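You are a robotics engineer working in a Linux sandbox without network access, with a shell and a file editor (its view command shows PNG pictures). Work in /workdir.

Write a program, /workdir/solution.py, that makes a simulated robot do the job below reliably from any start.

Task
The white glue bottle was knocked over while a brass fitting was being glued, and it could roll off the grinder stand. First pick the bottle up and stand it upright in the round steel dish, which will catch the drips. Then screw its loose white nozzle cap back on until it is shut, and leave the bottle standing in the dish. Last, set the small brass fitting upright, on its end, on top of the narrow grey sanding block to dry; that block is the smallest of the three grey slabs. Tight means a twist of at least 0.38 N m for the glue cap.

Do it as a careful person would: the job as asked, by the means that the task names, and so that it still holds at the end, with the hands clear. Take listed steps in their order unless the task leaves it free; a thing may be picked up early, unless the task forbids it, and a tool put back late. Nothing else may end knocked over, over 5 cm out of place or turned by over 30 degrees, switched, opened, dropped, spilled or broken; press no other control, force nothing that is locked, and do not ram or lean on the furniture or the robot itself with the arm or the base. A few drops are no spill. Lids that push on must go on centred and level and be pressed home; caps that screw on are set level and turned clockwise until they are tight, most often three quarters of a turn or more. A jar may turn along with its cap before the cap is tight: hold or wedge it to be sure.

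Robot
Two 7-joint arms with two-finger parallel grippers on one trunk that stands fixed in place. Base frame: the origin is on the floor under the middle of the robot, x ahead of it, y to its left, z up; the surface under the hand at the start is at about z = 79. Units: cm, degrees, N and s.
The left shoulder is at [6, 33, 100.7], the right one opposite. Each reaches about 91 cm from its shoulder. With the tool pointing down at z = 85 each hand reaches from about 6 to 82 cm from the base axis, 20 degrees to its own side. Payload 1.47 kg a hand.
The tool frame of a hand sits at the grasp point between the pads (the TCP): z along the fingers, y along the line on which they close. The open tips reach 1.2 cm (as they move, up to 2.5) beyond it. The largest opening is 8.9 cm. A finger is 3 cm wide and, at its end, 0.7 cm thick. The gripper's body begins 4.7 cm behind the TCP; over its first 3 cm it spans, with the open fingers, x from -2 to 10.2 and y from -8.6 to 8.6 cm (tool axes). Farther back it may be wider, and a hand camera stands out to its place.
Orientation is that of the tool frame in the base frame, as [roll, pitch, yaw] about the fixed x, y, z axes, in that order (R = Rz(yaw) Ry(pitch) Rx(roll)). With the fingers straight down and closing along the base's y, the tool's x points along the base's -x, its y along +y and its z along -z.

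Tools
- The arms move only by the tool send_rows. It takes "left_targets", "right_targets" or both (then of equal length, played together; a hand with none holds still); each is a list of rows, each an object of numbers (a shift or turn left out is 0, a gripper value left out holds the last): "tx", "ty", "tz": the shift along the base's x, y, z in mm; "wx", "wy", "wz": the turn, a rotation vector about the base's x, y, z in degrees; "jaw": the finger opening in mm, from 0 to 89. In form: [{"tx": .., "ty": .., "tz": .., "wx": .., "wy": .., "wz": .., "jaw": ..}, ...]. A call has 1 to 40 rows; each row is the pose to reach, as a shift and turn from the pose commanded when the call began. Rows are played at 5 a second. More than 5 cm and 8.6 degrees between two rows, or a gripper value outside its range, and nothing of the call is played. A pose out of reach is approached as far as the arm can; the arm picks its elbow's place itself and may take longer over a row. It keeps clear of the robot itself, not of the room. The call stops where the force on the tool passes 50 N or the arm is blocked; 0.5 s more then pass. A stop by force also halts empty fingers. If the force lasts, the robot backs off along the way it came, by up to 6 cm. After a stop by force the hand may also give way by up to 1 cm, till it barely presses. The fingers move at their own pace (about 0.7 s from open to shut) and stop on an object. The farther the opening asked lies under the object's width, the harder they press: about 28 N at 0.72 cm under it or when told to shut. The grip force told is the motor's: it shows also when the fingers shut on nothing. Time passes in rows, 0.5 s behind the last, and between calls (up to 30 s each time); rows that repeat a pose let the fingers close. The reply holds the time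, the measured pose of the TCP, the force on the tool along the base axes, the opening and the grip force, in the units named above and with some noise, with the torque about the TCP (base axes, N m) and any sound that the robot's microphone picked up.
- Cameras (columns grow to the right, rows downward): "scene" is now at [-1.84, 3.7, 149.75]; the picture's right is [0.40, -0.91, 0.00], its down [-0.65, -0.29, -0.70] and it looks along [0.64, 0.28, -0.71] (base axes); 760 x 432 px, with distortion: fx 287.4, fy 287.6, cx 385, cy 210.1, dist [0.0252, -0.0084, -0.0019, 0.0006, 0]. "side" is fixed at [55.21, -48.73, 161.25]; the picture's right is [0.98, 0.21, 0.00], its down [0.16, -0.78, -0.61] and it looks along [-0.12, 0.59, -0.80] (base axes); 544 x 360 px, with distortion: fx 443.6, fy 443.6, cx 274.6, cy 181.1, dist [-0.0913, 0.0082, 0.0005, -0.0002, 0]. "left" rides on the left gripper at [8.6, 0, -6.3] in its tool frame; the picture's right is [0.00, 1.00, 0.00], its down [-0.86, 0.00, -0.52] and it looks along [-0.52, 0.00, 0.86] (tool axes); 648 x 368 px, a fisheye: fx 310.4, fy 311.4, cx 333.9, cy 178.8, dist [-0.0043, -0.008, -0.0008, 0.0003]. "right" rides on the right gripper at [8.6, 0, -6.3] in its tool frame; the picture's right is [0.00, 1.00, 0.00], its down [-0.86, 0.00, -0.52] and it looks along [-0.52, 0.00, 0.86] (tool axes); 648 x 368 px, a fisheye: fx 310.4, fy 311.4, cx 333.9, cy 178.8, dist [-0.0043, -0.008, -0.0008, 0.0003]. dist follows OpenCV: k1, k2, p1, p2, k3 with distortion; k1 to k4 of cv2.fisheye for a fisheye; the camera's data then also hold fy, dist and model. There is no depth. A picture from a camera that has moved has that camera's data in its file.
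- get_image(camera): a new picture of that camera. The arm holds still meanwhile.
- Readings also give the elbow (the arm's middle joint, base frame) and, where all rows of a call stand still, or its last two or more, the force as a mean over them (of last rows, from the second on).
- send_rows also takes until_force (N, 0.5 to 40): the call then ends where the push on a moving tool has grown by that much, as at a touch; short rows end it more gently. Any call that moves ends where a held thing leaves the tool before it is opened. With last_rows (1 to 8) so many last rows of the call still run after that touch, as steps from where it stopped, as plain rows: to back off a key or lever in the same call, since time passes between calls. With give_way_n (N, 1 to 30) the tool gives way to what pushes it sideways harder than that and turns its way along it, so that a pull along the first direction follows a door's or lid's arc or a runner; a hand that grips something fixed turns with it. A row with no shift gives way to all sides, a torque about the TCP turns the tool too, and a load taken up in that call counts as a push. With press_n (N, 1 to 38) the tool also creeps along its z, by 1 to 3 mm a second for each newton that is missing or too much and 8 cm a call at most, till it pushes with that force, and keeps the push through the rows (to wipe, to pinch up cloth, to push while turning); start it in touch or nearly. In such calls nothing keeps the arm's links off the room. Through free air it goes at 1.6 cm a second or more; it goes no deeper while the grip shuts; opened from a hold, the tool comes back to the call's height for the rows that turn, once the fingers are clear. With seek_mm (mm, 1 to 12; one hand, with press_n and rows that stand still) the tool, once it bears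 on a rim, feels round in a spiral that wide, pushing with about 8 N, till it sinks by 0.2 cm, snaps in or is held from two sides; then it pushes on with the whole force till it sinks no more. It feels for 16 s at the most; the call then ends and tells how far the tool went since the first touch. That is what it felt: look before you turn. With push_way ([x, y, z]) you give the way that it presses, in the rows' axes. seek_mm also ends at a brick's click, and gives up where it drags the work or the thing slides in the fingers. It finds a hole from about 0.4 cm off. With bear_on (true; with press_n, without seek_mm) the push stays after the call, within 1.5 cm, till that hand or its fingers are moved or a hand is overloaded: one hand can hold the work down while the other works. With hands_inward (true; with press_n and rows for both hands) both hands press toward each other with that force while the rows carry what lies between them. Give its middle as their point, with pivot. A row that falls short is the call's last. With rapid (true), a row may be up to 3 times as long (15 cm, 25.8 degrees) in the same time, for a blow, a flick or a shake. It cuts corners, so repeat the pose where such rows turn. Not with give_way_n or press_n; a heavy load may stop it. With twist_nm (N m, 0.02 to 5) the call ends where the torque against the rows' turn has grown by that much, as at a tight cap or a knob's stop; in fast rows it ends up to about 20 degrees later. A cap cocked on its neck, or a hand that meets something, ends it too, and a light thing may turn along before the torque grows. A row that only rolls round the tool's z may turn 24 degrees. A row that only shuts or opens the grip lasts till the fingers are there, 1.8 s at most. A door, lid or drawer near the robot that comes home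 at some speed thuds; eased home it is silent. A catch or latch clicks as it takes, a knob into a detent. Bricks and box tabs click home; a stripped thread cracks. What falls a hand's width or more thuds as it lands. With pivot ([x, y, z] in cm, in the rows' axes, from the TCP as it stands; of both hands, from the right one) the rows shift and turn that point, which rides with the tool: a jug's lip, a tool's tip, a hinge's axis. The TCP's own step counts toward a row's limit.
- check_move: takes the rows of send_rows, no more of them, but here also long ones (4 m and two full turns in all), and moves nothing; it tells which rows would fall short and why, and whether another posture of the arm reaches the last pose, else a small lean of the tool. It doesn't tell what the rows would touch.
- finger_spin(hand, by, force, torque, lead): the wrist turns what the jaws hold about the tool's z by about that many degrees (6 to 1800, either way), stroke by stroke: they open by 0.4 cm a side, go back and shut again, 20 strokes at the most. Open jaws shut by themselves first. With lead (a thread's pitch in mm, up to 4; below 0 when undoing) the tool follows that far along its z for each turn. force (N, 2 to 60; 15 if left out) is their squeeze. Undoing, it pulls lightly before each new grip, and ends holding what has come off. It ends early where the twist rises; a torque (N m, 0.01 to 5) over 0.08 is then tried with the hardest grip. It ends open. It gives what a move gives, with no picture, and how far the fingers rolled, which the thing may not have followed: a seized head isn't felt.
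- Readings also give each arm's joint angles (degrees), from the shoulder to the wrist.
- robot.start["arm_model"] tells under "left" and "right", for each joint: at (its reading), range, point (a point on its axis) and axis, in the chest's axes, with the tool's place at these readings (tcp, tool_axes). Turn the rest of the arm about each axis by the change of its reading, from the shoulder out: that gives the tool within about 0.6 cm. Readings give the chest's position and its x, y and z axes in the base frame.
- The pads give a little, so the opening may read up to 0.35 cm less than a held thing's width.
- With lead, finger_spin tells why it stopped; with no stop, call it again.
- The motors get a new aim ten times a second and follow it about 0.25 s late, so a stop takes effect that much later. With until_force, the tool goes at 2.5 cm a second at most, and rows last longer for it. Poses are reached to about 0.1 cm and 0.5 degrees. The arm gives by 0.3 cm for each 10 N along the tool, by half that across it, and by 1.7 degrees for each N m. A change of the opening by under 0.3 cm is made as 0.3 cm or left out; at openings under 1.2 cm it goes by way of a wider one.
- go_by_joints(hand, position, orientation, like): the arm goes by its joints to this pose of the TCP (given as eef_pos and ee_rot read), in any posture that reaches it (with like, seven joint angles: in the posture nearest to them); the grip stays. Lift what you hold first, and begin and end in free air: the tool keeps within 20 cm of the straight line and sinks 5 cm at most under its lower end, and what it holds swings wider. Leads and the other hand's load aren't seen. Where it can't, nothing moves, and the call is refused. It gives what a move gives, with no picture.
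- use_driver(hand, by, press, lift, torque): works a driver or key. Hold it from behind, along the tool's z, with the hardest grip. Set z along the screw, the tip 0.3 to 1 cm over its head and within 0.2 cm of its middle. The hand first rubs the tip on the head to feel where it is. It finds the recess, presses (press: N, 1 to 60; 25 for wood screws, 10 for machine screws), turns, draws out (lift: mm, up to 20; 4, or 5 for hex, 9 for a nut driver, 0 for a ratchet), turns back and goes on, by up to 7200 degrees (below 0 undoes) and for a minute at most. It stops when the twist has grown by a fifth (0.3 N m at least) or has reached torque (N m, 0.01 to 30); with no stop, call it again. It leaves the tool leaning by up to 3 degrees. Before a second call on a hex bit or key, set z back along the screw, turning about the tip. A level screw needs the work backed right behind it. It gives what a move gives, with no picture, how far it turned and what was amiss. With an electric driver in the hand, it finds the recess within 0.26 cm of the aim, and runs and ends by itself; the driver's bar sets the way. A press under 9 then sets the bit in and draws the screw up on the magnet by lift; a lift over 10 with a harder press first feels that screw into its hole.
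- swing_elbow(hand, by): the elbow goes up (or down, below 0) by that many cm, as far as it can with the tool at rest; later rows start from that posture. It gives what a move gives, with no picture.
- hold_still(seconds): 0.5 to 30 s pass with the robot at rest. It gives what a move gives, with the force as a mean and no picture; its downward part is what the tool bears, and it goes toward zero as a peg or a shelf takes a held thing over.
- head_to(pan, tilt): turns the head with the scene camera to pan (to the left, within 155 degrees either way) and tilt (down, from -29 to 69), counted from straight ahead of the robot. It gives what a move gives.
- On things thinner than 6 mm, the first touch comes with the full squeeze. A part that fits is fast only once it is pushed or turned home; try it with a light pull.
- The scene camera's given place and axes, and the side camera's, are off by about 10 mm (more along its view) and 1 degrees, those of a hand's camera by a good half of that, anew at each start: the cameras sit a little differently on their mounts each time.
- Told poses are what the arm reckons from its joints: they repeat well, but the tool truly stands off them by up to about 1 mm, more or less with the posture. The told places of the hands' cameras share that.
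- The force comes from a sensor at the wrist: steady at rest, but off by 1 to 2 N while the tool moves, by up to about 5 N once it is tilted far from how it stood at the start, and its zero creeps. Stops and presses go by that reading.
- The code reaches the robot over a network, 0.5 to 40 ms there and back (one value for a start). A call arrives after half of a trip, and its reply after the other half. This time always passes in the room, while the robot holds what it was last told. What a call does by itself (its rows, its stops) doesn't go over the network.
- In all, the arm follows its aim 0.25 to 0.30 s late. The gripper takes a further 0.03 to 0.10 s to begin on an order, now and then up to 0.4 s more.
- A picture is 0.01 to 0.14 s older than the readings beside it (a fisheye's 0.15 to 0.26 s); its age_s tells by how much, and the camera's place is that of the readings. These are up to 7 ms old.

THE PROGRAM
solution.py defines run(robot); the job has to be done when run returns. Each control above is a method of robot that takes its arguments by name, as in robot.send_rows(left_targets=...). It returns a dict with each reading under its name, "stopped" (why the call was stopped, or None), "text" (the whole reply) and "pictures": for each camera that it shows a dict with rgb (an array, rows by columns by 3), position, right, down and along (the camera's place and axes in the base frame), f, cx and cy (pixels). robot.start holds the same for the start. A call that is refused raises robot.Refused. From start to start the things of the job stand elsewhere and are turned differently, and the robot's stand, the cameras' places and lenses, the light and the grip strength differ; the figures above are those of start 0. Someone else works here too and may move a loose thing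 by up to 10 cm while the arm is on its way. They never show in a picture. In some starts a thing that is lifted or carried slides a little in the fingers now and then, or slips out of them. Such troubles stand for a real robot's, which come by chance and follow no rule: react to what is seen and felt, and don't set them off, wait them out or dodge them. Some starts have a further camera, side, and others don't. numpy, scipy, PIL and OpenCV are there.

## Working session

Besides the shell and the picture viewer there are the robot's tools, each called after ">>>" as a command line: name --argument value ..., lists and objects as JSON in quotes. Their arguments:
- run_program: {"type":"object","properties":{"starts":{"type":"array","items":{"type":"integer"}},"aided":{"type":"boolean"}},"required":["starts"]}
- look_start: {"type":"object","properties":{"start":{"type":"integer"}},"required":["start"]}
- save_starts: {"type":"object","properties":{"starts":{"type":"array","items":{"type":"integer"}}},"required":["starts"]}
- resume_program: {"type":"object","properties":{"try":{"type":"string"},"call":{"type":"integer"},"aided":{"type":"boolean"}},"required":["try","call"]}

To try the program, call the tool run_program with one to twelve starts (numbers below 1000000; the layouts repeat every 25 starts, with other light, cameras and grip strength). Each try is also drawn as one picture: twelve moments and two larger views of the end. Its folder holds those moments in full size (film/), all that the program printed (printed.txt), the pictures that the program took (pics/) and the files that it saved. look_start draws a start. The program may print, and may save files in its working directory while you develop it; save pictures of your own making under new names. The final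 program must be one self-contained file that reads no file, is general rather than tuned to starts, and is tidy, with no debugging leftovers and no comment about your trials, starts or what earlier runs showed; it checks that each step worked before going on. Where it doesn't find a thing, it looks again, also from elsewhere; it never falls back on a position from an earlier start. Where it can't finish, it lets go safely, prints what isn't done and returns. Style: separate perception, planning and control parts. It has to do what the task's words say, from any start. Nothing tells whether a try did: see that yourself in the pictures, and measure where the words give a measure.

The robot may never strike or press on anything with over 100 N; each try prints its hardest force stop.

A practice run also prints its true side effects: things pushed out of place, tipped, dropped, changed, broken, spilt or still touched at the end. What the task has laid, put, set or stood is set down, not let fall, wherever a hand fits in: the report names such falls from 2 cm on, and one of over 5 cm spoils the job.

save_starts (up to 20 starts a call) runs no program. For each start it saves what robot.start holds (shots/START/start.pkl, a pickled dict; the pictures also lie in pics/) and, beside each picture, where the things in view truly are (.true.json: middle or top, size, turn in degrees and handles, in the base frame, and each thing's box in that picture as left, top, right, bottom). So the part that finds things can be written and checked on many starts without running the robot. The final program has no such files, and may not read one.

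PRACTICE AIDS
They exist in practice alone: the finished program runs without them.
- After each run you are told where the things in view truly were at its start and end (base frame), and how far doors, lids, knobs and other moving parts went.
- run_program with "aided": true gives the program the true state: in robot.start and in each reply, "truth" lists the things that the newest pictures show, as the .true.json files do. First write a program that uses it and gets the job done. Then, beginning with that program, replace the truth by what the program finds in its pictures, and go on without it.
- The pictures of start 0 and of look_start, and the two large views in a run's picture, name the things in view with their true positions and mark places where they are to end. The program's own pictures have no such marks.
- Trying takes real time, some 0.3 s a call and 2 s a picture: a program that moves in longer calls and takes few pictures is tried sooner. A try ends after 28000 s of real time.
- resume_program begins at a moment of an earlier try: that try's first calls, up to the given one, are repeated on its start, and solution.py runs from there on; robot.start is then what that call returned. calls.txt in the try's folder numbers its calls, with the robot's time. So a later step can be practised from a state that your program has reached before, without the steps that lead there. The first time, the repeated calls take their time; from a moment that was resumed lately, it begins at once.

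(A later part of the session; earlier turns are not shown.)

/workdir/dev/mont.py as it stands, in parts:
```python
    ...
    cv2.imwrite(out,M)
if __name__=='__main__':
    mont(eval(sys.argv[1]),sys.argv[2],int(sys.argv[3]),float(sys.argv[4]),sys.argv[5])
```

View /tmp/a.png

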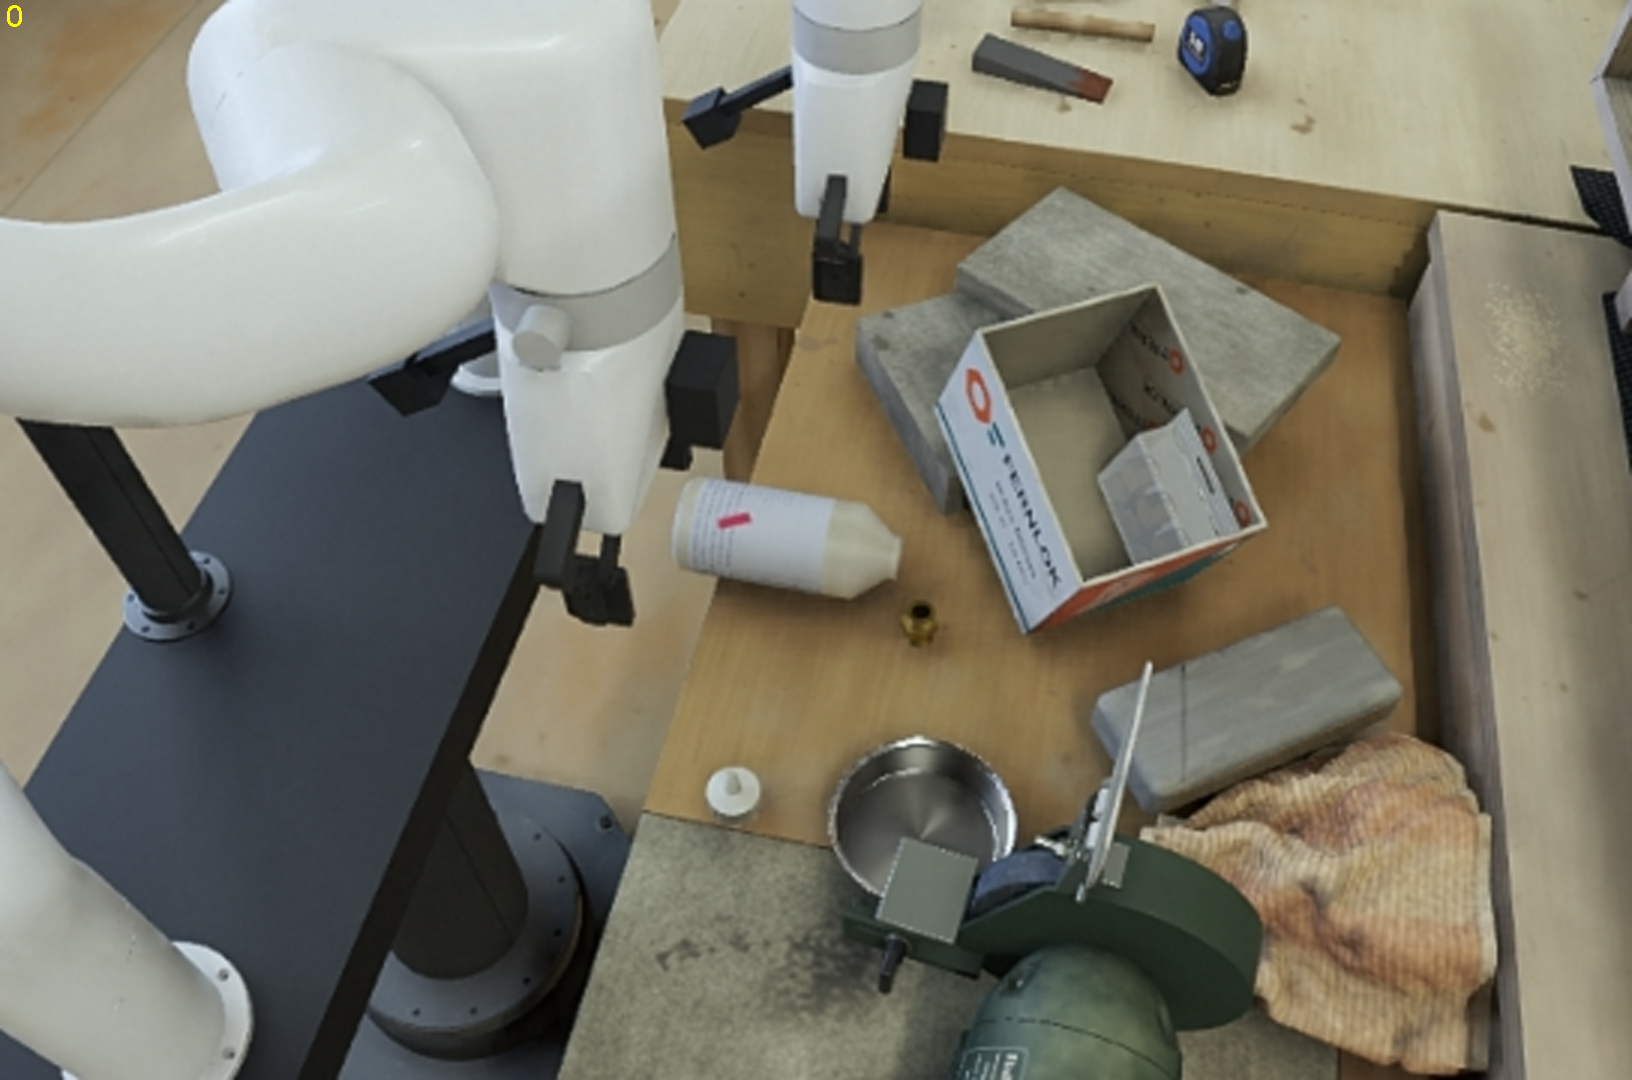

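View /tmp/b.png

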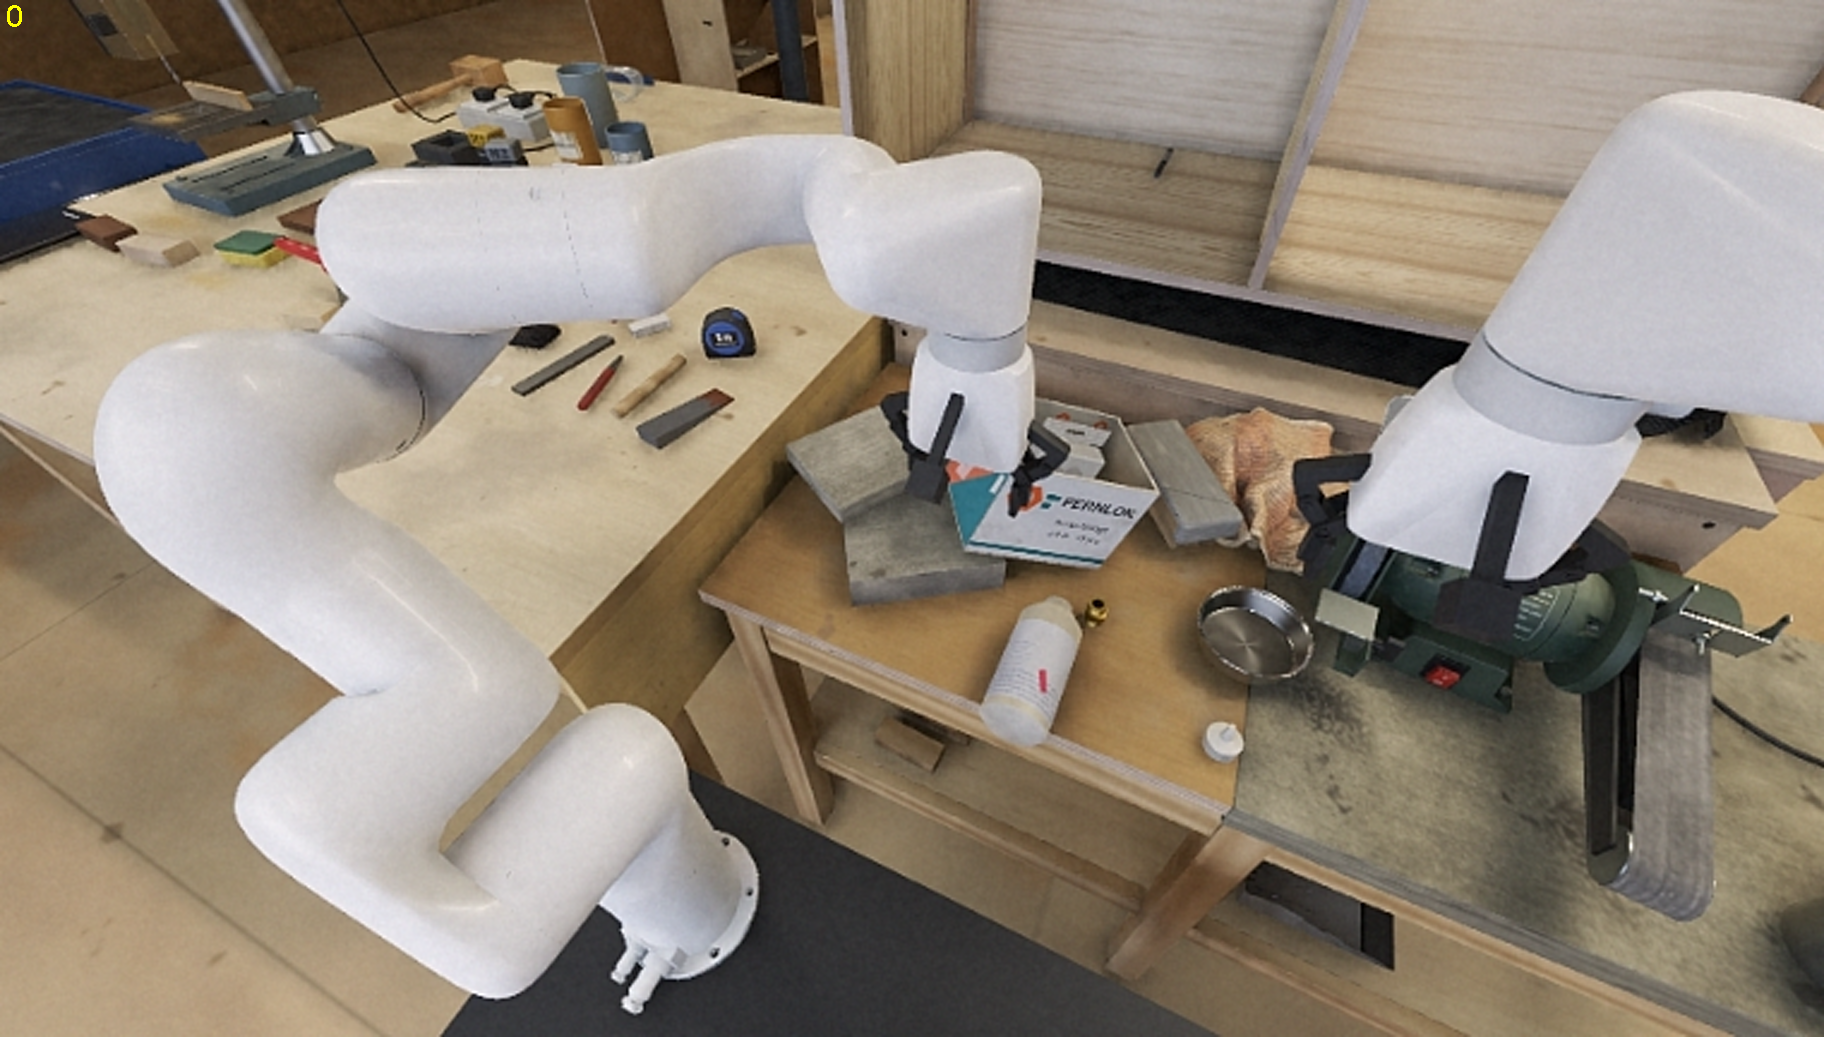

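View /tmp/c.png

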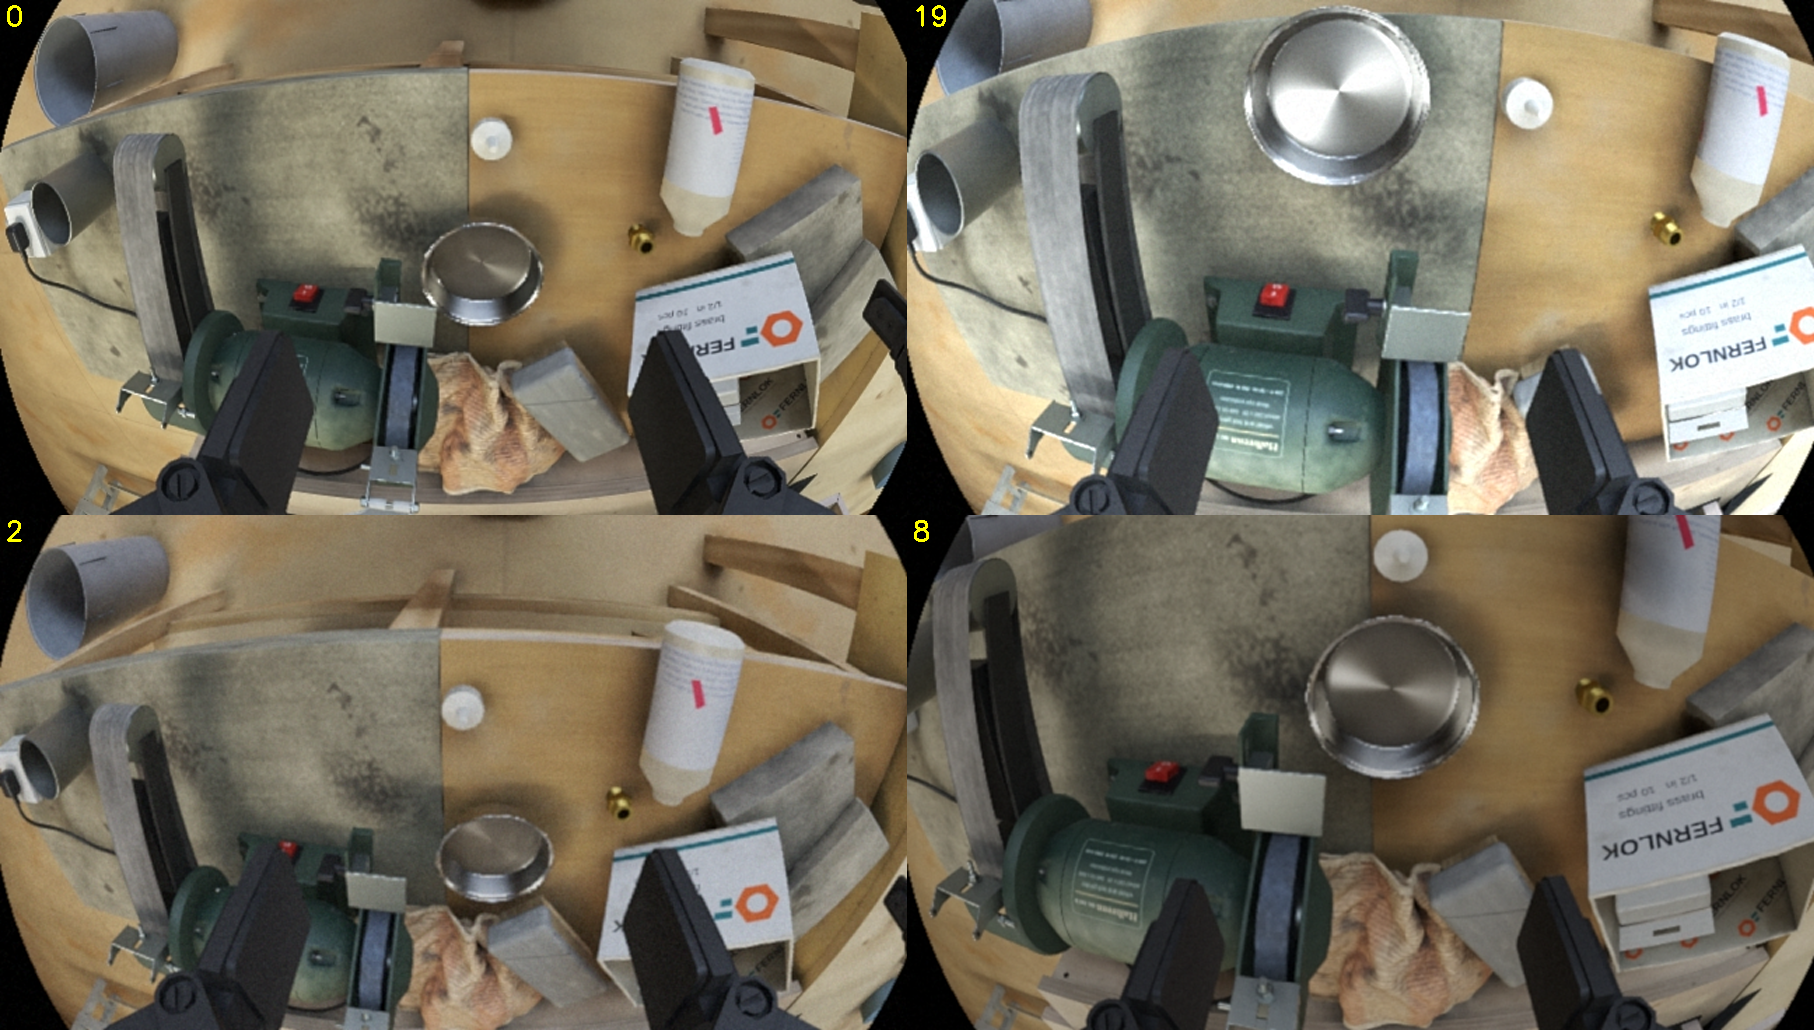

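```bash
cd /workdir; cat > solution.py <<'E'
import numpy as np, time, os, sys
def run(robot):
    print([a for a in dir(robot) if not a.startswith('_')])
    print(os.getcwd(), os.cpu_count(), sys.version)
    print(robot.start.keys())
    t=time.time()
    r=robot.send_rows(left_targets=[{"tz":30},{"tz":60},{"tz":90}],right_targets=[{"tz":10},{"tz":20},{"tz":20}])
    print(time.time()-t,{k:v for k,v in r.items() if k not in('pictures','truth')}, list(r['pictures']))
    print('truth' in r and len(r['truth']))
    t=time.time()
    r=robot.get_image(camera='right')
    print(time.time()-t,{k:v for k,v in r.items() if k not in('pictures','truth')}, list(r['pictures']))
    print(r.get('truth'))
    t=time.time()
    r=robot.check_move(left_targets=[{"tx":400,"ty":-200,"tz":-200}])
    print(time.time()-t,r)
    r=robot.check_move(left_targets=[{"tx":50,"ty":-100,"tz":-200,'wy':-60}])
    print(time.time()-t,r)
    r=robot.hold_still(seconds=1)
    print(r['text'])
    r=robot.head_to(pan=0,tilt=55)
    print(r['text'],list(r['pictures']))
    for j in (60,40,20,0):
        r=robot.send_rows(right_targets=[{"jaw":j}])
        print(r['right_width'],r['right_finger_force'])
        r=robot.get_image(camera='right')
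    t=time.time(); a=np.random.rand(1500,1500); a@a; print('mm',time.time()-t)
E
```

```text
(no output)
```

>>> run_program --starts '[0]' --aided true

```text
start 0: the program ran to its end; ended at 8 s after 14 calls; force stops 0; side effects: none; picture: runs/003_start0/film.png
truly, at the start (base frame, cm): wood glue bottle middle [39.3, 10.1, 82.6], turned -90.0 degrees; steel parts dish middle [52.9, -10.7, 81.1], turned -174.0 degrees; brass fitting middle [50.0, 6.0, 80.6], turned -90.0 degrees; grey sanding block middle [73.2, 1.6, 84.0], turned -145.0 degrees; fittings box middle [60.2, 16.6, 89.0], turned -57.0 degrees; eye shield middle [62.0, -18.4, 106.1], turned to 0.0 degrees (shut 100.0, open 0.0); tool rest middle [53.6, -18.5, 88.0], slid to 0.0 (shut 0.0, open 2.2); clear fittings pack middle [66.1, 16.1, 86.8], turned -57.0 degrees; concrete paver middle [57.4, 33.7, 81.5], turned -57.0 degrees; tool rest clamp knob middle [52.7, -22.1, 87.1], turned to 180.0 degrees (shut 0.0, open 180.0); glue cap middle [40.0, -10.0, 81.1], turned -90.0 degrees; grey lapping stone middle [63.5, 37.7, 85.5], turned -31.0 degrees; grinding wheel middle [64.2, -18.7, 89.7], turned to 0.0 degrees (shut 0.0, open 360.0); belt roller middle [37.9, -40.3, 87.9], turned to 0.0 degrees (shut 0.0, open 360.0); grinder switch middle [55.7, -29.5, 82.1], turned to -14.0 degrees (shut -14.0, open 14.0); wide pine packer middle [73.2, 1.8, 80.5], turned -145.0 degrees
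truly, at the end (base frame, cm): wood glue bottle middle [39.3, 10.1, 82.6], turned -90.0 degrees; steel parts dish middle [52.9, -10.7, 81.1], turned -174.0 degrees; brass fitting middle [50.0, 6.0, 80.6], turned -90.0 degrees; grey sanding block middle [73.2, 1.6, 84.0], turned -145.0 degrees; eye shield middle [62.0, -18.4, 106.1], turned to 0.0 degrees (shut 100.0, open 0.0); tool rest middle [53.6, -18.5, 88.0], slid to 0.0 (shut 0.0, open 2.2); fittings box middle [60.2, 16.6, 89.0], turned -57.0 degrees; tool rest clamp knob middle [52.7, -22.1, 87.1], turned to 180.0 degrees (shut 0.0, open 180.0); glue cap middle [40.0, -10.0, 81.1], turned -90.0 degrees; clear fittings pack middle [66.1, 16.1, 86.8], turned -57.0 degrees; grinding wheel middle [64.2, -18.7, 89.7], turned to 0.0 degrees (shut 0.0, open 360.0); concrete paver middle [57.4, 33.7, 81.5], turned -57.0 degrees; belt roller middle [37.9, -40.3, 87.9], turned to 0.0 degrees (shut 0.0, open 360.0); grey lapping stone middle [63.5, 37.7, 85.5], turned -31.0 degrees; grinder switch middle [55.7, -29.5, 82.1], turned to -14.0 degrees (shut -14.0, open 14.0)
truly, parts that move: eye shield turns from 100 (shut) to 0 (open) degrees: 0 at the start, 0 to 0 on the way, 0 at the end; tool rest slides from 0 (shut) to 22 (open) mm: 0 at the start, 0 to 0 on the way, 0 at the end; tool rest clamp knob turns from 0 (shut) to 180 (open) degrees: 180 at the start, 180 to 180 on the way, 180 at the end; grinding wheel turns from 0 (shut) to 360 (open) degrees: 0 at the start, 0 to 0 on the way, 0 at the end; belt roller turns from 0 (shut) to 360 (open) degrees: 0 at the start, 0 to 0 on the way, 0 at the end; grinder switch turns from -14 (shut) to 14 (open) degrees: -14 at the start, -14 to -14 on the way, -14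 at the end
ame': 'clear fittings pack', 'centre': [66.1, 16.1, 86.8], 'size': [9.6, 3.2, 12.0], 'yaw': -57.0, 'tilt': 22, 'foot_top_z': [79.4, 94.1]}, {'name': 'grinding wheel', 'centre': [64.2, -18.7, 89.7], 'moves': 'turns', 'axis': [-0.12, -0.99, 0.0], 'pivot': [64.2, -18.7, 89.7], 'now': 0.0, 'shut_open': [0.0, 360.0]}, {'name': 'concrete paver', 'centre': [57.4, 33.7, 81.5], 'size': [19.0, 30.0, 5.0], 'yaw': -57.0, 'tilt': 0, 'foot_top_z': [79.0, 84.0]}, {'name': 'belt roller', 'centre': [37.9, -40.3, 87.9], 'moves': 'turns', 'axis': [-0.12, -0.99, 0.0], 'pivot': [37.9, -40.2, 87.9], 'now': 0.0, 'shut_open': [0.0, 360.0]}, {'name': 'grey lapping stone', 'centre': [63.5, 37.7, 85.5], 'size': [29.0, 15.0, 3.0], 'yaw': -31.0, 'tilt': 0, 'foot_top_z': [84.0, 87.0]}, {'name': 'grinder switch', 'centre': [55.7, -29.5, 82.1], 'moves': 'turns', 'axis': [0.12, 0.99, 0.0], 'pivot': [56.0, -29.6, 82.2], 'now': -14.0, 'shut_open': [-14.0, 14.0]}], 'pictures': {}}
t: 2.8
left_eef_pos: [41.82, 19.92, 112.82]
left_ee_rot: [-180.0, 0.0, 180.0]
left_ft_force: [-0.4, 0.1, -0.1]
left_mean force: [-0.4, -0.02, -0.19]
left_moment: [-0.01, -0.06, 0.01]
left_width: 8.89
left_finger_force: 0.0
left_joint angles: [96.1, -36.8, -50.9, 106.6, -28.0, 97.7, -132.6]
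left_elbow: [11.59, 47.38, 126.1]
right_eef_pos: [37.22, -12.04, 113.69]
right_ee_rot: [-180.0, 0.1, -179.9]
right_ft_force: [-0.1, 0.1, -0.3]
right_mean force: [-0.18, 0.08, -0.31]
right_moment: [-0.01, -0.02, 0.0]
right_width: 8.89
right_finger_force: 0.1
right_joint angles: [56.7, -19.4, -17.8, 107.5, -5.9, 91.0, -140.4]
right_elbow: [4.6, -38.12, 130.0]
chest position: [0.01, 0.0, 100.7]
chest axes: [[1.0, 0.0, 0.0], [0.0, 1.0, 0.0], [0.0, 0.0, 1.0]]
head pan, tilt: [23.8, 45.6]
t: 4.2
left_eef_pos: [41.82, 19.92, 112.82]
left_ee_rot: [-180.0, 0.0, 180.0]
left_ft_force: [-0.3, -0.1, -0.2]
left_moment: [0.02, -0.05, 0.01]
left_width: 8.89
left_finger_force: 0.2
left_joint angles: [96.1, -36.8, -50.9, 106.6, -28.0, 97.7, -132.6]
left_elbow: [11.59, 47.38, 126.1]
right_eef_pos: [37.22, -12.04, 113.68]
right_ee_rot: [-180.0, 0.1, -179.9]
right_ft_force: [-0.1, 0.0, -0.4]
right_moment: [0.0, -0.01, 0.0]
right_width: 8.89
right_finger_force: 0.0
right_joint angles: [56.7, -19.4, -17.8, 107.5, -5.9, 91.0, -140.4]
right_elbow: [4.6, -38.12, 130.0]
chest position: [0.01, 0.0, 100.7]
chest axes: [[1.0, 0.0, 0.0], [0.0, 1.0, 0.0], [0.0, 0.0, 1.0]]
head pan, tilt: [0.1, 54.9] []
6.01 0.1
4.02 0.1
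1.99 0.1
0.0 22.0
mm 0.20109152793884277
```

```bash
cd /workdir; ls -R runs/003_start0 | head -50; cut -c1-1500 runs/003_start0/printed.txt | head -12; cat runs/003_start0/calls.txt; cat runs/003_start0/pics/*right.json | head -c 600
```

```text
runs/003_start0:
calls.txt
film
film.png
pics
printed.txt
solution.py

runs/003_start0/film:
00_0s.png
01_0s.png
02_0s.png
03_5s.png
04_5s.png
05_5s.png
06_5s.png
07_5s.png
08_5s.png
09_8s.png
10_8s.png
11_8s.png

runs/003_start0/pics:
000_left.json
000_left.png
000_right.json
000_right.png
000_scene.json
000_scene.png
000_side.json
000_side.png
002_right.json
002_right.png
009_right.json
009_right.png
011_right.json
011_right.png
013_right.json
013_right.png
015_right.json
015_right.png
['Refused', 'start']
/workdir/runs/003_start0 2 3.13.15 (main, Aug  5 2026, 12:25:43) [GCC 15.3.0]
dict_keys(['stopped', 'text', 't', 'left_eef_pos', 'left_ee_rot', 'left_ft_force', 'left_moment', 'left_width', 'left_finger_force', 'left_joint angles', 'left_elbow', 'right_eef_pos', 'right_ee_rot', 'right_ft_force', 'right_moment', 'right_width', 'right_finger_force', 'right_joint angles', 'right_elbow', 'chest position', 'chest axes', 'head pan, tilt', 'truth', 'pictures', 'arm_model'])
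1.355886459350586 {'stopped': None, 'text': "t: 1.2\nleft_eef_pos: [41.8, 19.93, 112.89]\nleft_ee_rot: [-179.9, 0.1, 180.0]\nleft_ft_force: [-0.5, 0.0, -0.4]\nleft_moment: [-0.01, -0.07, -0.01]\nleft_width: 8.89\nleft_finger_force: 0.0\nleft_joint angles: [96.1, -36.9, -50.8, 106.5, -28.0, 97.7, -132.5]\nleft_elbow: [11.59, 47.38, 126.1]\nright_eef_pos: [37.22, -12.04, 113.69]\nright_ee_rot: [-180.0, 0.1, -179.9]\nright_ft_force: [-0.1, 0.1, -0.3]\nright_moment: [-0.01, -0.01, 0.0]\nright_width: 8.89\nright_finger_force: 0.0\nright_joint angles: [56.7, -19.4, -17.8, 107.4, -5.9, 91.0, -140.4]\nright_elbow: [4.6, -38.12, 130.0]\nleft joints allow a turn about the tool's z of: [80.0, -330.0]\nright joints allow a turn about the tool's z of: [330.0, -40.0]\nchest position: [0.01, 0.0, 100.7]\nchest axes: [[1.0, 0.0, -0.0001], [0.0, 1.0, 0.0], [0.0001, 0.0, 1.0]]\nhead pan, tilt: [23.8, 45.6]", 't': 1.2, 'left_eef_pos': [41.8, 19.93, 112.89], 'left_ee_rot': [-179.9, 0.1, 180.0], 'left_ft_force': [-0.5, 0.0, -0.4], 'left_moment': [-0.01, -0.07, -0.01], 'left_width': 8.89, 'left_finger_force': 0.0, 'left_joint angles': [96.1, -36.9, -50.8, 106.5, -28.0, 97.7, -132.5], 'left_elbow': [11.59, 47.38, 126.1], 'right_eef_pos': [37.22, -12.04, 113.69], 'right_ee_rot': [-180.0, 0.1, -179.9], 'right_ft_force': [-0.1, 0.1, -0.3], 'right_moment': [-0.01, -0.01, 0.0], 'right_width': 8.89, 'right_finger_force': 0.0, 'right_joint angles': [56.7, -19.4, -17.8, 107.4, -5.9, 91.0, -140.4], 'right_e
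15
1.1695773601531982 {'stopped': None, 'text': 'taken', 'taken': ''} ['right']
[{'name': 'wood glue bottle', 'centre': [39.3, 10.1, 82.6], 'size': [7.2, 7.2, 16.6], 'yaw': -90.0, 'tilt': 90, 'foot_top_z': [78.4, 86.7]}, {'name': 'steel parts dish', 'centre': [52.9, -10.7, 81.1], 'size': [12.0, 11.7, 4.2], 'yaw': -174.0, 'tilt': 0, 'foot_top_z': [79.0, 83.2]}, {'name': 'brass fitting', 'centre': [50.0, 6.0, 80.6], 'size': [2.8, 2.4, 3.2], 'yaw': -90.0, 'tilt': 0, 'foot_top_z': [79.0, 82.2]}, {'name': 'grey sanding block', 'centre': [73.2, 1.6, 84.0], 'size': [20.0, 8.3, 4.0], 'yaw': -145.0, 'tilt': 0, 'foot_top_z': [82.0, 86.0]}, {'name': 'eye shield', 'centre': [62.0, -18.4, 106.1], 'handles': [[62.0, -18.4, 109.0]], 'moves': 'turns', 'axis': [-0.12, -0.99, 0.0], 'pivot': [62.0, -18.4, 102.4], 'now': 0.0, 'shut_open': [100.0, 0.0]}, {'name': 'tool rest', 'centre': [53.6, -18.5, 88.0], 'moves': 'slides', 'axis': [-0.99, 0.12, 0.0], 'now': 0.0, 'shut_open': [0.0, 2.2]}, {'name': 'fittings box', 'centre': [60.2, 16.6, 89.0], 'size': [19.0, 14.2, 14.0], 'yaw': -57.0, 'tilt': 22, 'foot_top_z': [79.0, 99.1]}, {'name': 'tool rest clamp knob', 'centre': [52.7, -22.1, 87.1], 'handles': [[52.7, -22.5, 87.1]], 'moves': 'turns', 'axis': [0.12, 0.99, 0.0], 'pivot': [52.9, -20.5, 87.1], 'now': 180.0, 'shut_open': [0.0, 180.0]}, {'name': 'glue cap', 'centre': [40.0, -10.0, 81.1], 'size': [3.6, 3.6, 4.2], 'yaw': -90.0, 'tilt': 0, 'foot_top_z': [79.0, 83.2]}, {'name': 'clear fittings pack', 'centre': [66.1, 16.1, 86.8], 'size': [9.6, 3.2, 12.0], 'yaw': -57.0, 'tilt': 22
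0.45079779624938965 {'stopped': None, 'text': 'left hand would fall short: row 1 (row 1: the arm is stretched; short by 15.9 cm and 0.0 degrees; no clear posture reaches the last pose from here)', 'left hand would fall short': 'row 1 (row 1: the arm is stretched; short by 15.9 cm and 0.0 degrees; no clear posture reaches the last pose from here)', 'truth': [{'name': 'wood glue bottle', 'centre': [39.3, 10.1, 82.6], 'size': [7.2, 7.2, 16.6], 'yaw': -90.0, 'tilt': 90, 'foot_top_z': [78.4, 86.7]}, {'name': 'steel parts dish', 'centre': [52.9, -10.7, 81.1], 'size': [12.0, 11.7, 4.2], 'yaw': -174.0, 'tilt': 0, 'foot_top_z': [79.0, 83.2]}, {'name': 'brass fitting', 'centre': [50.0, 6.0, 80.6], 'size': [2.8, 2.4, 3.2], 'yaw': -90.0, 'tilt': 0, 'foot_top_z': [79.0, 82.2]}, {'name': 'grey sanding block', 'centre': [73.2, 1.6, 84.0], 'size': [20.0, 8.3, 4.0], 'yaw': -145.0, 'tilt': 0, 'foot_top_z': [82.0, 86.0]}, {'name': 'eye shield', 'centre': [62.0, -18.4, 106.1], 'handles': [[62.0, -18.4, 109.0]], 'moves': 'turns', 'axis': [-0.12, -0.99, 0.0], 'pivot': [62.0, -18.4, 102.4], 'now': 0.0, 'shut_open': [100.0, 0.0]}, {'name': 'tool rest', 'centre': [53.6, -18.5, 88.0], 'moves': 'slides', 'axis': [-0.99, 0.12, 0.0], 'now': 0.0, 'shut_open': [0.0, 2.2]}, {'name': 'fittings box', 'centre': [60.2, 16.6, 89.0], 'size': [19.0, 14.2, 14.0], 'yaw': -57.0, 'tilt': 22, 'foot_top_z': [79.0, 99.1]}, {'name': 'tool rest clamp knob', 'centre': [52.7, -22.1, 87.1], 'handles': [[52.7, -22.5, 87.1]], '
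0.5599029064178467 {'stopped': None, 'text': 'every row is in reach', 'every row is in reach': '', 'truth': [{'name': 'wood glue bottle', 'centre': [39.3, 10.1, 82.6], 'size': [7.2, 7.2, 16.6], 'yaw': -90.0, 'tilt': 90, 'foot_top_z': [78.4, 86.7]}, {'name': 'steel parts dish', 'centre': [52.9, -10.7, 81.1], 'size': [12.0, 11.7, 4.2], 'yaw': -174.0, 'tilt': 0, 'foot_top_z': [79.0, 83.2]}, {'name': 'brass fitting', 'centre': [50.0, 6.0, 80.6], 'size': [2.8, 2.4, 3.2], 'yaw': -90.0, 'tilt': 0, 'foot_top_z': [79.0, 82.2]}, {'name': 'grey sanding block', 'centre': [73.2, 1.6, 84.0], 'size': [20.0, 8.3, 4.0], 'yaw': -145.0, 'tilt': 0, 'foot_top_z': [82.0, 86.0]}, {'name': 'eye shield', 'centre': [62.0, -18.4, 106.1], 'handles': [[62.0, -18.4, 109.0]], 'moves': 'turns', 'axis': [-0.12, -0.99, 0.0], 'pivot': [62.0, -18.4, 102.4], 'now': 0.0, 'shut_open': [100.0, 0.0]}, {'name': 'tool rest', 'centre': [53.6, -18.5, 88.0], 'moves': 'slides', 'axis': [-0.99, 0.12, 0.0], 'now': 0.0, 'shut_open': [0.0, 2.2]}, {'name': 'fittings box', 'centre': [60.2, 16.6, 89.0], 'size': [19.0, 14.2, 14.0], 'yaw': -57.0, 'tilt': 22, 'foot_top_z': [79.0, 99.1]}, {'name': 'tool rest clamp knob', 'centre': [52.7, -22.1, 87.1], 'handles': [[52.7, -22.5, 87.1]], 'moves': 'turns', 'axis': [0.12, 0.99, 0.0], 'pivot': [52.9, -20.5, 87.1], 'now': 180.0, 'shut_open': [0.0, 180.0]}, {'name': 'glue cap', 'centre': [40.0, -10.0, 81.1], 'size': [3.6, 3.6, 4.2], 'yaw': -90.0, 'tilt': 0, 'foot_top_z': [79.0, 83.2]}, {'na
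t: 2.8
left_eef_pos: [41.82, 19.92, 112.82]
left_ee_rot: [-180.0, 0.0, 180.0]
1 1.2 s send_rows
2 1.2 s get_image
3 1.3 s check_move
4 1.3 s check_move
5 2.8 s hold_still
6 4.2 s head_to
7 5.1 s send_rows
8 5.1 s get_image
9 6.1 s send_rows
10 6.1 s get_image
11 7.1 s send_rows
12 7.1 s get_image
13 8.1 s send_rows
14 8.1 s get_image
{"position": [28.6, -12.02, 117.98], "right": [0.0004, 1.0, -0.0], "down": [0.855, -0.0003, 0.5187], "along": [0.5187, -0.0002, -0.855], "f": 310.4, "cx": 333.9, "cy": 178.8, "fy": 311.4, "dist": [-0.0043, -0.008, -0.0008, 0.0003], "model": "fisheye", "age_s": 0.18}{"position": [28.59, -12.0, 119.98], "right": [0.0, 1.0, 0.0], "down": [0.8551, -0.0001, 0.5185], "along": [0.5185, -0.0, -0.8551], "f": 310.4, "cx": 333.9, "cy": 178.8, "fy": 311.4, "dist": [-0.0043, -0.008, -0.0008, 0.0003], "model": "fisheye", "age_s": 0.18}{"position": [28.59, -12.0, 119.98], "right": [0.0001, 1.0, 0.0001], "dow
```

```bash
cd /workdir
cat > dev/lib.py <<'E'
import numpy as np, cv2, pickle
from scipy.spatial.transform import Rotation as Rot
def rpy(a): return Rot.from_euler('xyz',a,degrees=True).as_matrix()
def rv(v): return Rot.from_rotvec(np.asarray(v,float),degrees=True).as_matrix()
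def tool(yaw=0,lean=0,roll=0):
    """down-pointing tool, camera toward robot at yaw 0; lean>0 points the fingers forward"""
    return rv([0,0,yaw])@rv([0,-lean,0])@np.diag([-1.,1,-1])@rv([0,0,roll])
class Kin:
    def __init__(s,start,hand):
        m=start['arm_model'][hand]; c=np.array(start['chest position']); A=np.array(start['chest axes']).T
        s.at=np.array(m['at']); s.rng=np.array(m['range']); s.pt=np.array(m['point'])@A.T+c
        s.ax=np.array(m['axis'])@A.T; s.ax/=np.linalg.norm(s.ax,axis=1)[:,None]
        s.tcp=A@np.array(m['tcp'])+c; s.R=A@np.array(m['tool_axes']).T
    def fk(s,q):
        R=np.eye(3);t=np.zeros(3);P=[];Ax=[]
        for i in range(7):
            P.append(R@s.pt[i]+t);Ax.append(R@s.ax[i])
            Ri=cv2.Rodrigues(s.ax[i]*np.radians(q[i]-s.at[i]))[0]
            t=t+R@(s.pt[i]-Ri@s.pt[i]);R=R@Ri
        return R@s.tcp+t,R@s.R,np.array(P),np.array(Ax)
    def ik(s,p,R,q,n=60):
        q=np.array(q,float)
        for _ in range(n):
            pp,RR,P,A=s.fk(q)
            e=np.r_[p-pp,20*cv2.Rodrigues(R@RR.T)[0].ravel()]
            if np.linalg.norm(e)<0.02: break
            J=np.vstack([np.cross(A,pp-P).T,20*A.T])
            dq=J.T@np.linalg.solve(J@J.T+1*np.eye(6),e)
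            q=np.clip(q+np.degrees(dq)*min(1,0.3/np.abs(dq).max()),s.rng[:,0],s.rng[:,1])
        return q,np.linalg.norm(e)
class Bot:
    def __init__(s,robot): s.r=robot; s.s=dict(robot.start)
    def call(s,name,**k):
        r=getattr(s.r,name)(**k); s.s.update(r); return r
    def pose(s,h): return np.array(s.s[h+'_eef_pos']),rpy(s.s[h+'_ee_rot'])
    def move(s,h,p=None,R=None,jaw=None,v=3.,w=7.,**k):
        p0,R0=s.pose(h); p=p0 if p is None else np.array(p,float); R=R0 if R is None else R
        d=p-p0; r=Rot.from_matrix(R@R0.T).as_rotvec(degrees=True)
        n=max(1,int(np.ceil(max(np.linalg.norm(d)/v,np.linalg.norm(r)/w))))
        m=min(n,40)
        rows=[dict(zip(['tx','ty','tz','wx','wy','wz'],map(float,np.r_[d*10,r]*(i+1)/n))) for i in range(m)]
        if jaw is not None:
            for x in rows: x['jaw']=jaw
        res=s.call('send_rows',**{h+'_targets':rows},**k)
        if res['stopped']: print('STOP',res['stopped'])
        elif n>40: return s.move(h,p,R,jaw,v,w,**k)
        return res
    def jaw(s,h,j): return s.call('send_rows',**{h+'_targets':[{'jaw':j}]})
    def pic(s,c): return s.call('get_image',camera=c)['pictures'][c]
    def show(s,h,tag=''):
        print(tag,h,s.s['t'],*[s.s[h+k] for k in('_eef_pos','_ee_rot','_ft_force','_moment','_width','_finger_force','_joint angles')])
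    def truth(s,n):
        for t in s.s['truth']:
            if t['name']==n: return t
def extra(r):
    return [l for l in r['text'].split('\n') if not any(l.startswith(k) for k in('t:','left_','right_','chest','head pan','left joints','right joints'))]
E
cat > solution.py <<'E'
import sys; sys.path.insert(0,'/workdir/dev')
from lib import *
def run(robot):
    b=Bot(robot)
    b.call('head_to',pan=0,tilt=55)
    b.move('left',[30,45,112],tool(0))
    # survey
    for p,yaw,lean in [([42,-12,112],0,0),([42,0,112],0,0),([42,12,112],0,0),([50,10,114],0,-10),([50,-2,114],0,-10),([58,0,116],20,0),([64,4,114],20,0),([48,-6,112],60,-10),([44,-20,114],-30,0),([42,-6,104],-30,-10)]:
        b.move('right',p,tool(yaw,lean)); b.call('hold_still',seconds=0.5); b.show('right'); b.pic('right')
    b.move('right',[40,-10,92],tool(0)); b.call('hold_still',seconds=0.5); b.pic('right')
    b.move('right',[40,-10,84],tool(0)); b.call('hold_still',seconds=0.5); b.pic('right')
    b.move('right',[40,-10,100],tool(0))
    b.move('right',[46,0,92],tool(70,30)); b.call('hold_still',seconds=0.5); b.pic('right'); b.show('right')
    b.move('right',[46,0,104],tool(70,30)); b.pic('side'); b.pic('scene')
E
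```

```text
(no output)
```

>>> run_program --starts '[0]'

```text
start 0: the program ran to its end; ended at 44 s after 45 calls; force stops 0; side effects: none; picture: runs/004_start0/film.png
truly, at the start (base frame, cm): wood glue bottle middle [39.3, 10.1, 82.6], turned -90.0 degrees; steel parts dish middle [52.9, -10.7, 81.1], turned -174.0 degrees; brass fitting middle [50.0, 6.0, 80.6], turned -90.0 degrees; grey sanding block middle [73.2, 1.6, 84.0], turned -145.0 degrees; fittings box middle [60.2, 16.6, 89.0], turned -57.0 degrees; eye shield middle [62.0, -18.4, 106.1], turned to 0.0 degrees (shut 100.0, open 0.0); tool rest middle [53.6, -18.5, 88.0], slid to 0.0 (shut 0.0, open 2.2); clear fittings pack middle [66.1, 16.1, 86.8], turned -57.0 degrees; concrete paver middle [57.4, 33.7, 81.5], turned -57.0 degrees; tool rest clamp knob middle [52.7, -22.1, 87.1], turned to 180.0 degrees (shut 0.0, open 180.0); glue cap middle [40.0, -10.0, 81.1], turned -90.0 degrees; grey lapping stone middle [63.5, 37.7, 85.5], turned -31.0 degrees; grinding wheel middle [64.2, -18.7, 89.7], turned to 0.0 degrees (shut 0.0, open 360.0); belt roller middle [37.9, -40.3, 87.9], turned to 0.0 degrees (shut 0.0, open 360.0); grinder switch middle [55.7, -29.5, 82.1], turned to -14.0 degrees (shut -14.0, open 14.0); wide pine packer middle [73.2, 1.8, 80.5], turned -145.0 degrees
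truly, at the end (base frame, cm): wood glue bottle middle [39.3, 10.1, 82.6], turned -90.0 degrees; steel parts dish middle [52.9, -10.7, 81.1], turned -174.0 degrees; brass fitting middle [50.0, 6.0, 80.6], turned -90.0 degrees; grey sanding block middle [73.2, 1.6, 84.0], turned -145.0 degrees; eye shield middle [62.0, -18.4, 106.1], turned to 0.0 degrees (shut 100.0, open 0.0); tool rest middle [53.6, -18.5, 88.0], slid to 0.0 (shut 0.0, open 2.2); glue cap middle [40.0, -10.0, 81.1], turned -90.0 degrees; fittings box middle [60.2, 16.6, 89.0], turned -57.0 degrees; tool rest clamp knob middle [52.7, -22.1, 87.1], turned to 180.0 degrees (shut 0.0, open 180.0); grinding wheel middle [64.2, -18.7, 89.7], turned to 0.0 degrees (shut 0.0, open 360.0); clear fittings pack middle [66.1, 16.1, 86.8], turned -57.0 degrees; rusty steel wedge middle [51.5, 64.0, 90.7], turned -12.0 degrees; wide pine packer middle [73.2, 1.8, 80.5], turned -145.0 degrees; grinder switch middle [55.7, -29.5, 82.1], turned to -14.0 degrees (shut -14.0, open 14.0); orange rag middle [77.4, -10.2, 83.1], its own corners [[68.6, -5.3, 79.5], [67.3, -14.6, 79.2], [88.5, -18.3, 80.3], [87.2, 2.5, 81.0]], 49% lying open; concrete paver middle [57.4, 33.7, 81.5], turned -57.0 degrees
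truly, parts that move: eye shield turns from 100 (shut) to 0 (open) degrees: 0 at the start, 0 to 0 on the way, 0 at the end; tool rest slides from 0 (shut) to 22 (open) mm: 0 at the start, 0 to 0 on the way, 0 at the end; tool rest clamp knob turns from 0 (shut) to 180 (open) degrees: 180 at the start, 180 to 180 on the way, 180 at the end; grinding wheel turns from 0 (shut) to 360 (open) degrees: 0 at the start, 0 to 0 on the way, 0 at the end; belt roller turns from 0 (shut) to 360 (open) degrees: 0 at the start, 0 to 0 on the way, 0 at the end; grinder switch turns from -14 (shut) to 14 (open) degrees: -14 at the start, -14 to -14 on the way, -14 at the end
 right 5.9 [41.99, -11.99, 111.94] [-180.0, 0.1, -179.9] [0.0, -0.1, -0.2] [0.01, 0.0, 0.0] 8.89 0.1 [55.5, -12.2, -21.8, 103.8, -4.5, 87.4, -145.8]
 right 8.3 [41.95, 0.01, 112.05] [179.9, 0.1, -179.9] [0.0, 0.2, 0.0] [-0.02, 0.01, 0.0] 8.89 0.0 [58.4, 3.1, -16.6, 88.2, 0.9, 88.7, -138.2]
 right 10.8 [42.07, 12.01, 111.96] [-179.9, -0.1, 179.7] [0.1, 0.2, -0.3] [-0.03, 0.02, 0.01] 8.89 0.1 [59.0, 24.9, -12.0, 59.1, 5.1, 96.6, -131.0]
 right 12.9 [45.77, 10.97, 112.9] [179.9, -4.9, 179.9] [0.1, 0.1, 0.2] [-0.02, 0.0, 0.0] 8.89 0.1 [48.0, 46.8, -9.3, 19.4, 11.3, 117.4, -133.6]
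 right 15.6 [49.96, -2.04, 113.98] [-179.9, -9.9, -180.0] [-0.1, 0.2, -0.1] [-0.04, -0.03, 0.01] 8.89 0.0 [37.3, 27.4, -8.5, 50.1, 9.3, 111.2, -147.8]
 right 17.6 [53.3, -1.17, 114.83] [179.6, -5.7, -171.7] [0.0, -0.1, -0.2] [0.01, 0.0, 0.0] 8.89 0.1 [33.9, 42.8, -5.4, 22.4, 7.1, 119.9, -155.3]
 right 19.7 [53.41, -1.18, 114.71] [179.6, -5.7, -171.7] [-0.2, -0.2, 0.1] [0.02, -0.04, 0.0] 8.89 0.1 [33.8, 42.8, -5.4, 22.6, 7.0, 119.7, -155.4]
 right 23.7 [47.96, -5.99, 112.03] [179.7, -9.9, -119.7] [0.2, 0.1, 0.0] [-0.01, 0.02, 0.0] 8.89 0.1 [-14.3, 50.0, 101.1, 67.3, -53.3, 122.4, -175.4]
 right 28.7 [44.0, -19.98, 113.95] [-179.7, 0.0, 150.2] [0.0, 0.2, -0.1] [-0.03, 0.01, 0.0] 8.89 0.2 [-66.8, 45.2, 123.3, 99.0, -38.1, 106.3, -96.1]
 right 31.5 [42.04, -6.03, 104.06] [-179.9, -10.1, 149.9] [-0.1, 0.0, -0.1] [-0.01, -0.02, 0.01] 8.89 0.1 [-46.8, 44.0, 105.2, 104.7, -32.1, 89.0, -85.7]
 right 42.0 [45.99, -0.02, 91.96] [-179.5, 29.9, -109.9] [0.0, -0.1, 0.2] [-0.02, 0.05, 0.02] 8.89 0.0 [-49.1, 75.2, 98.9, 129.3, -79.8, 58.2, -167.0]
```

```bash
cd /workdir; cat > dev/m.py <<'E'
import sys,cv2,numpy as np,glob
def mont(ims,cols,out,names=None):
    H=max(i.shape[0] for i in ims);W=max(i.shape[1] for i in ims)
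    rows=(len(ims)+cols-1)//cols
    M=np.zeros((rows*H,cols*W,3),np.uint8)
    for k,im in enumerate(ims):
        im=im.copy()
        if im.ndim==2: im=cv2.cvtColor(im,cv2.COLOR_GRAY2BGR)
        if names: cv2.putText(im,str(names[k]),(5,20),0,0.6,(0,255,255),2)
        M[k//cols*H:k//cols*H+im.shape[0],k%cols*W:k%cols*W+im.shape[1]]=im
    cv2.imwrite(out,M)
if __name__=='__main__':
    cols,scale,out=int(sys.argv[1]),float(sys.argv[2]),sys.argv[3]
    fs=sys.argv[4:]
    mont([cv2.resize(cv2.imread(f),None,fx=scale,fy=scale,interpolation=cv2.INTER_CUBIC if scale>1 else cv2.INTER_AREA) for f in fs],cols,out,[f.split('/')[-1][:-4] for f in fs])
E
ls runs/004_start0/pics/*png | tr '\n' ' '; python3 dev/m.py 3 1 /tmp/a.png $(ls runs/004_start0/pics/*right.png | sed -n '2,4p;6p;9,11p;12,13p')
```

```text
runs/004_start0/pics/000_left.png runs/004_start0/pics/000_right.png runs/004_start0/pics/000_scene.png runs/004_start0/pics/000_side.png runs/004_start0/pics/006_right.png runs/004_start0/pics/009_right.png runs/004_start0/pics/012_right.png runs/004_start0/pics/016_right.png runs/004_start0/pics/019_right.png runs/004_start0/pics/023_right.png runs/004_start0/pics/026_right.png runs/004_start0/pics/030_right.png runs/004_start0/pics/034_right.png runs/004_start0/pics/037_right.png runs/004_start0/pics/041_right.png runs/004_start0/pics/044_right.png runs/004_start0/pics/049_right.png runs/004_start0/pics/052_side.png runs/004_start0/pics/053_scene.png 
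```

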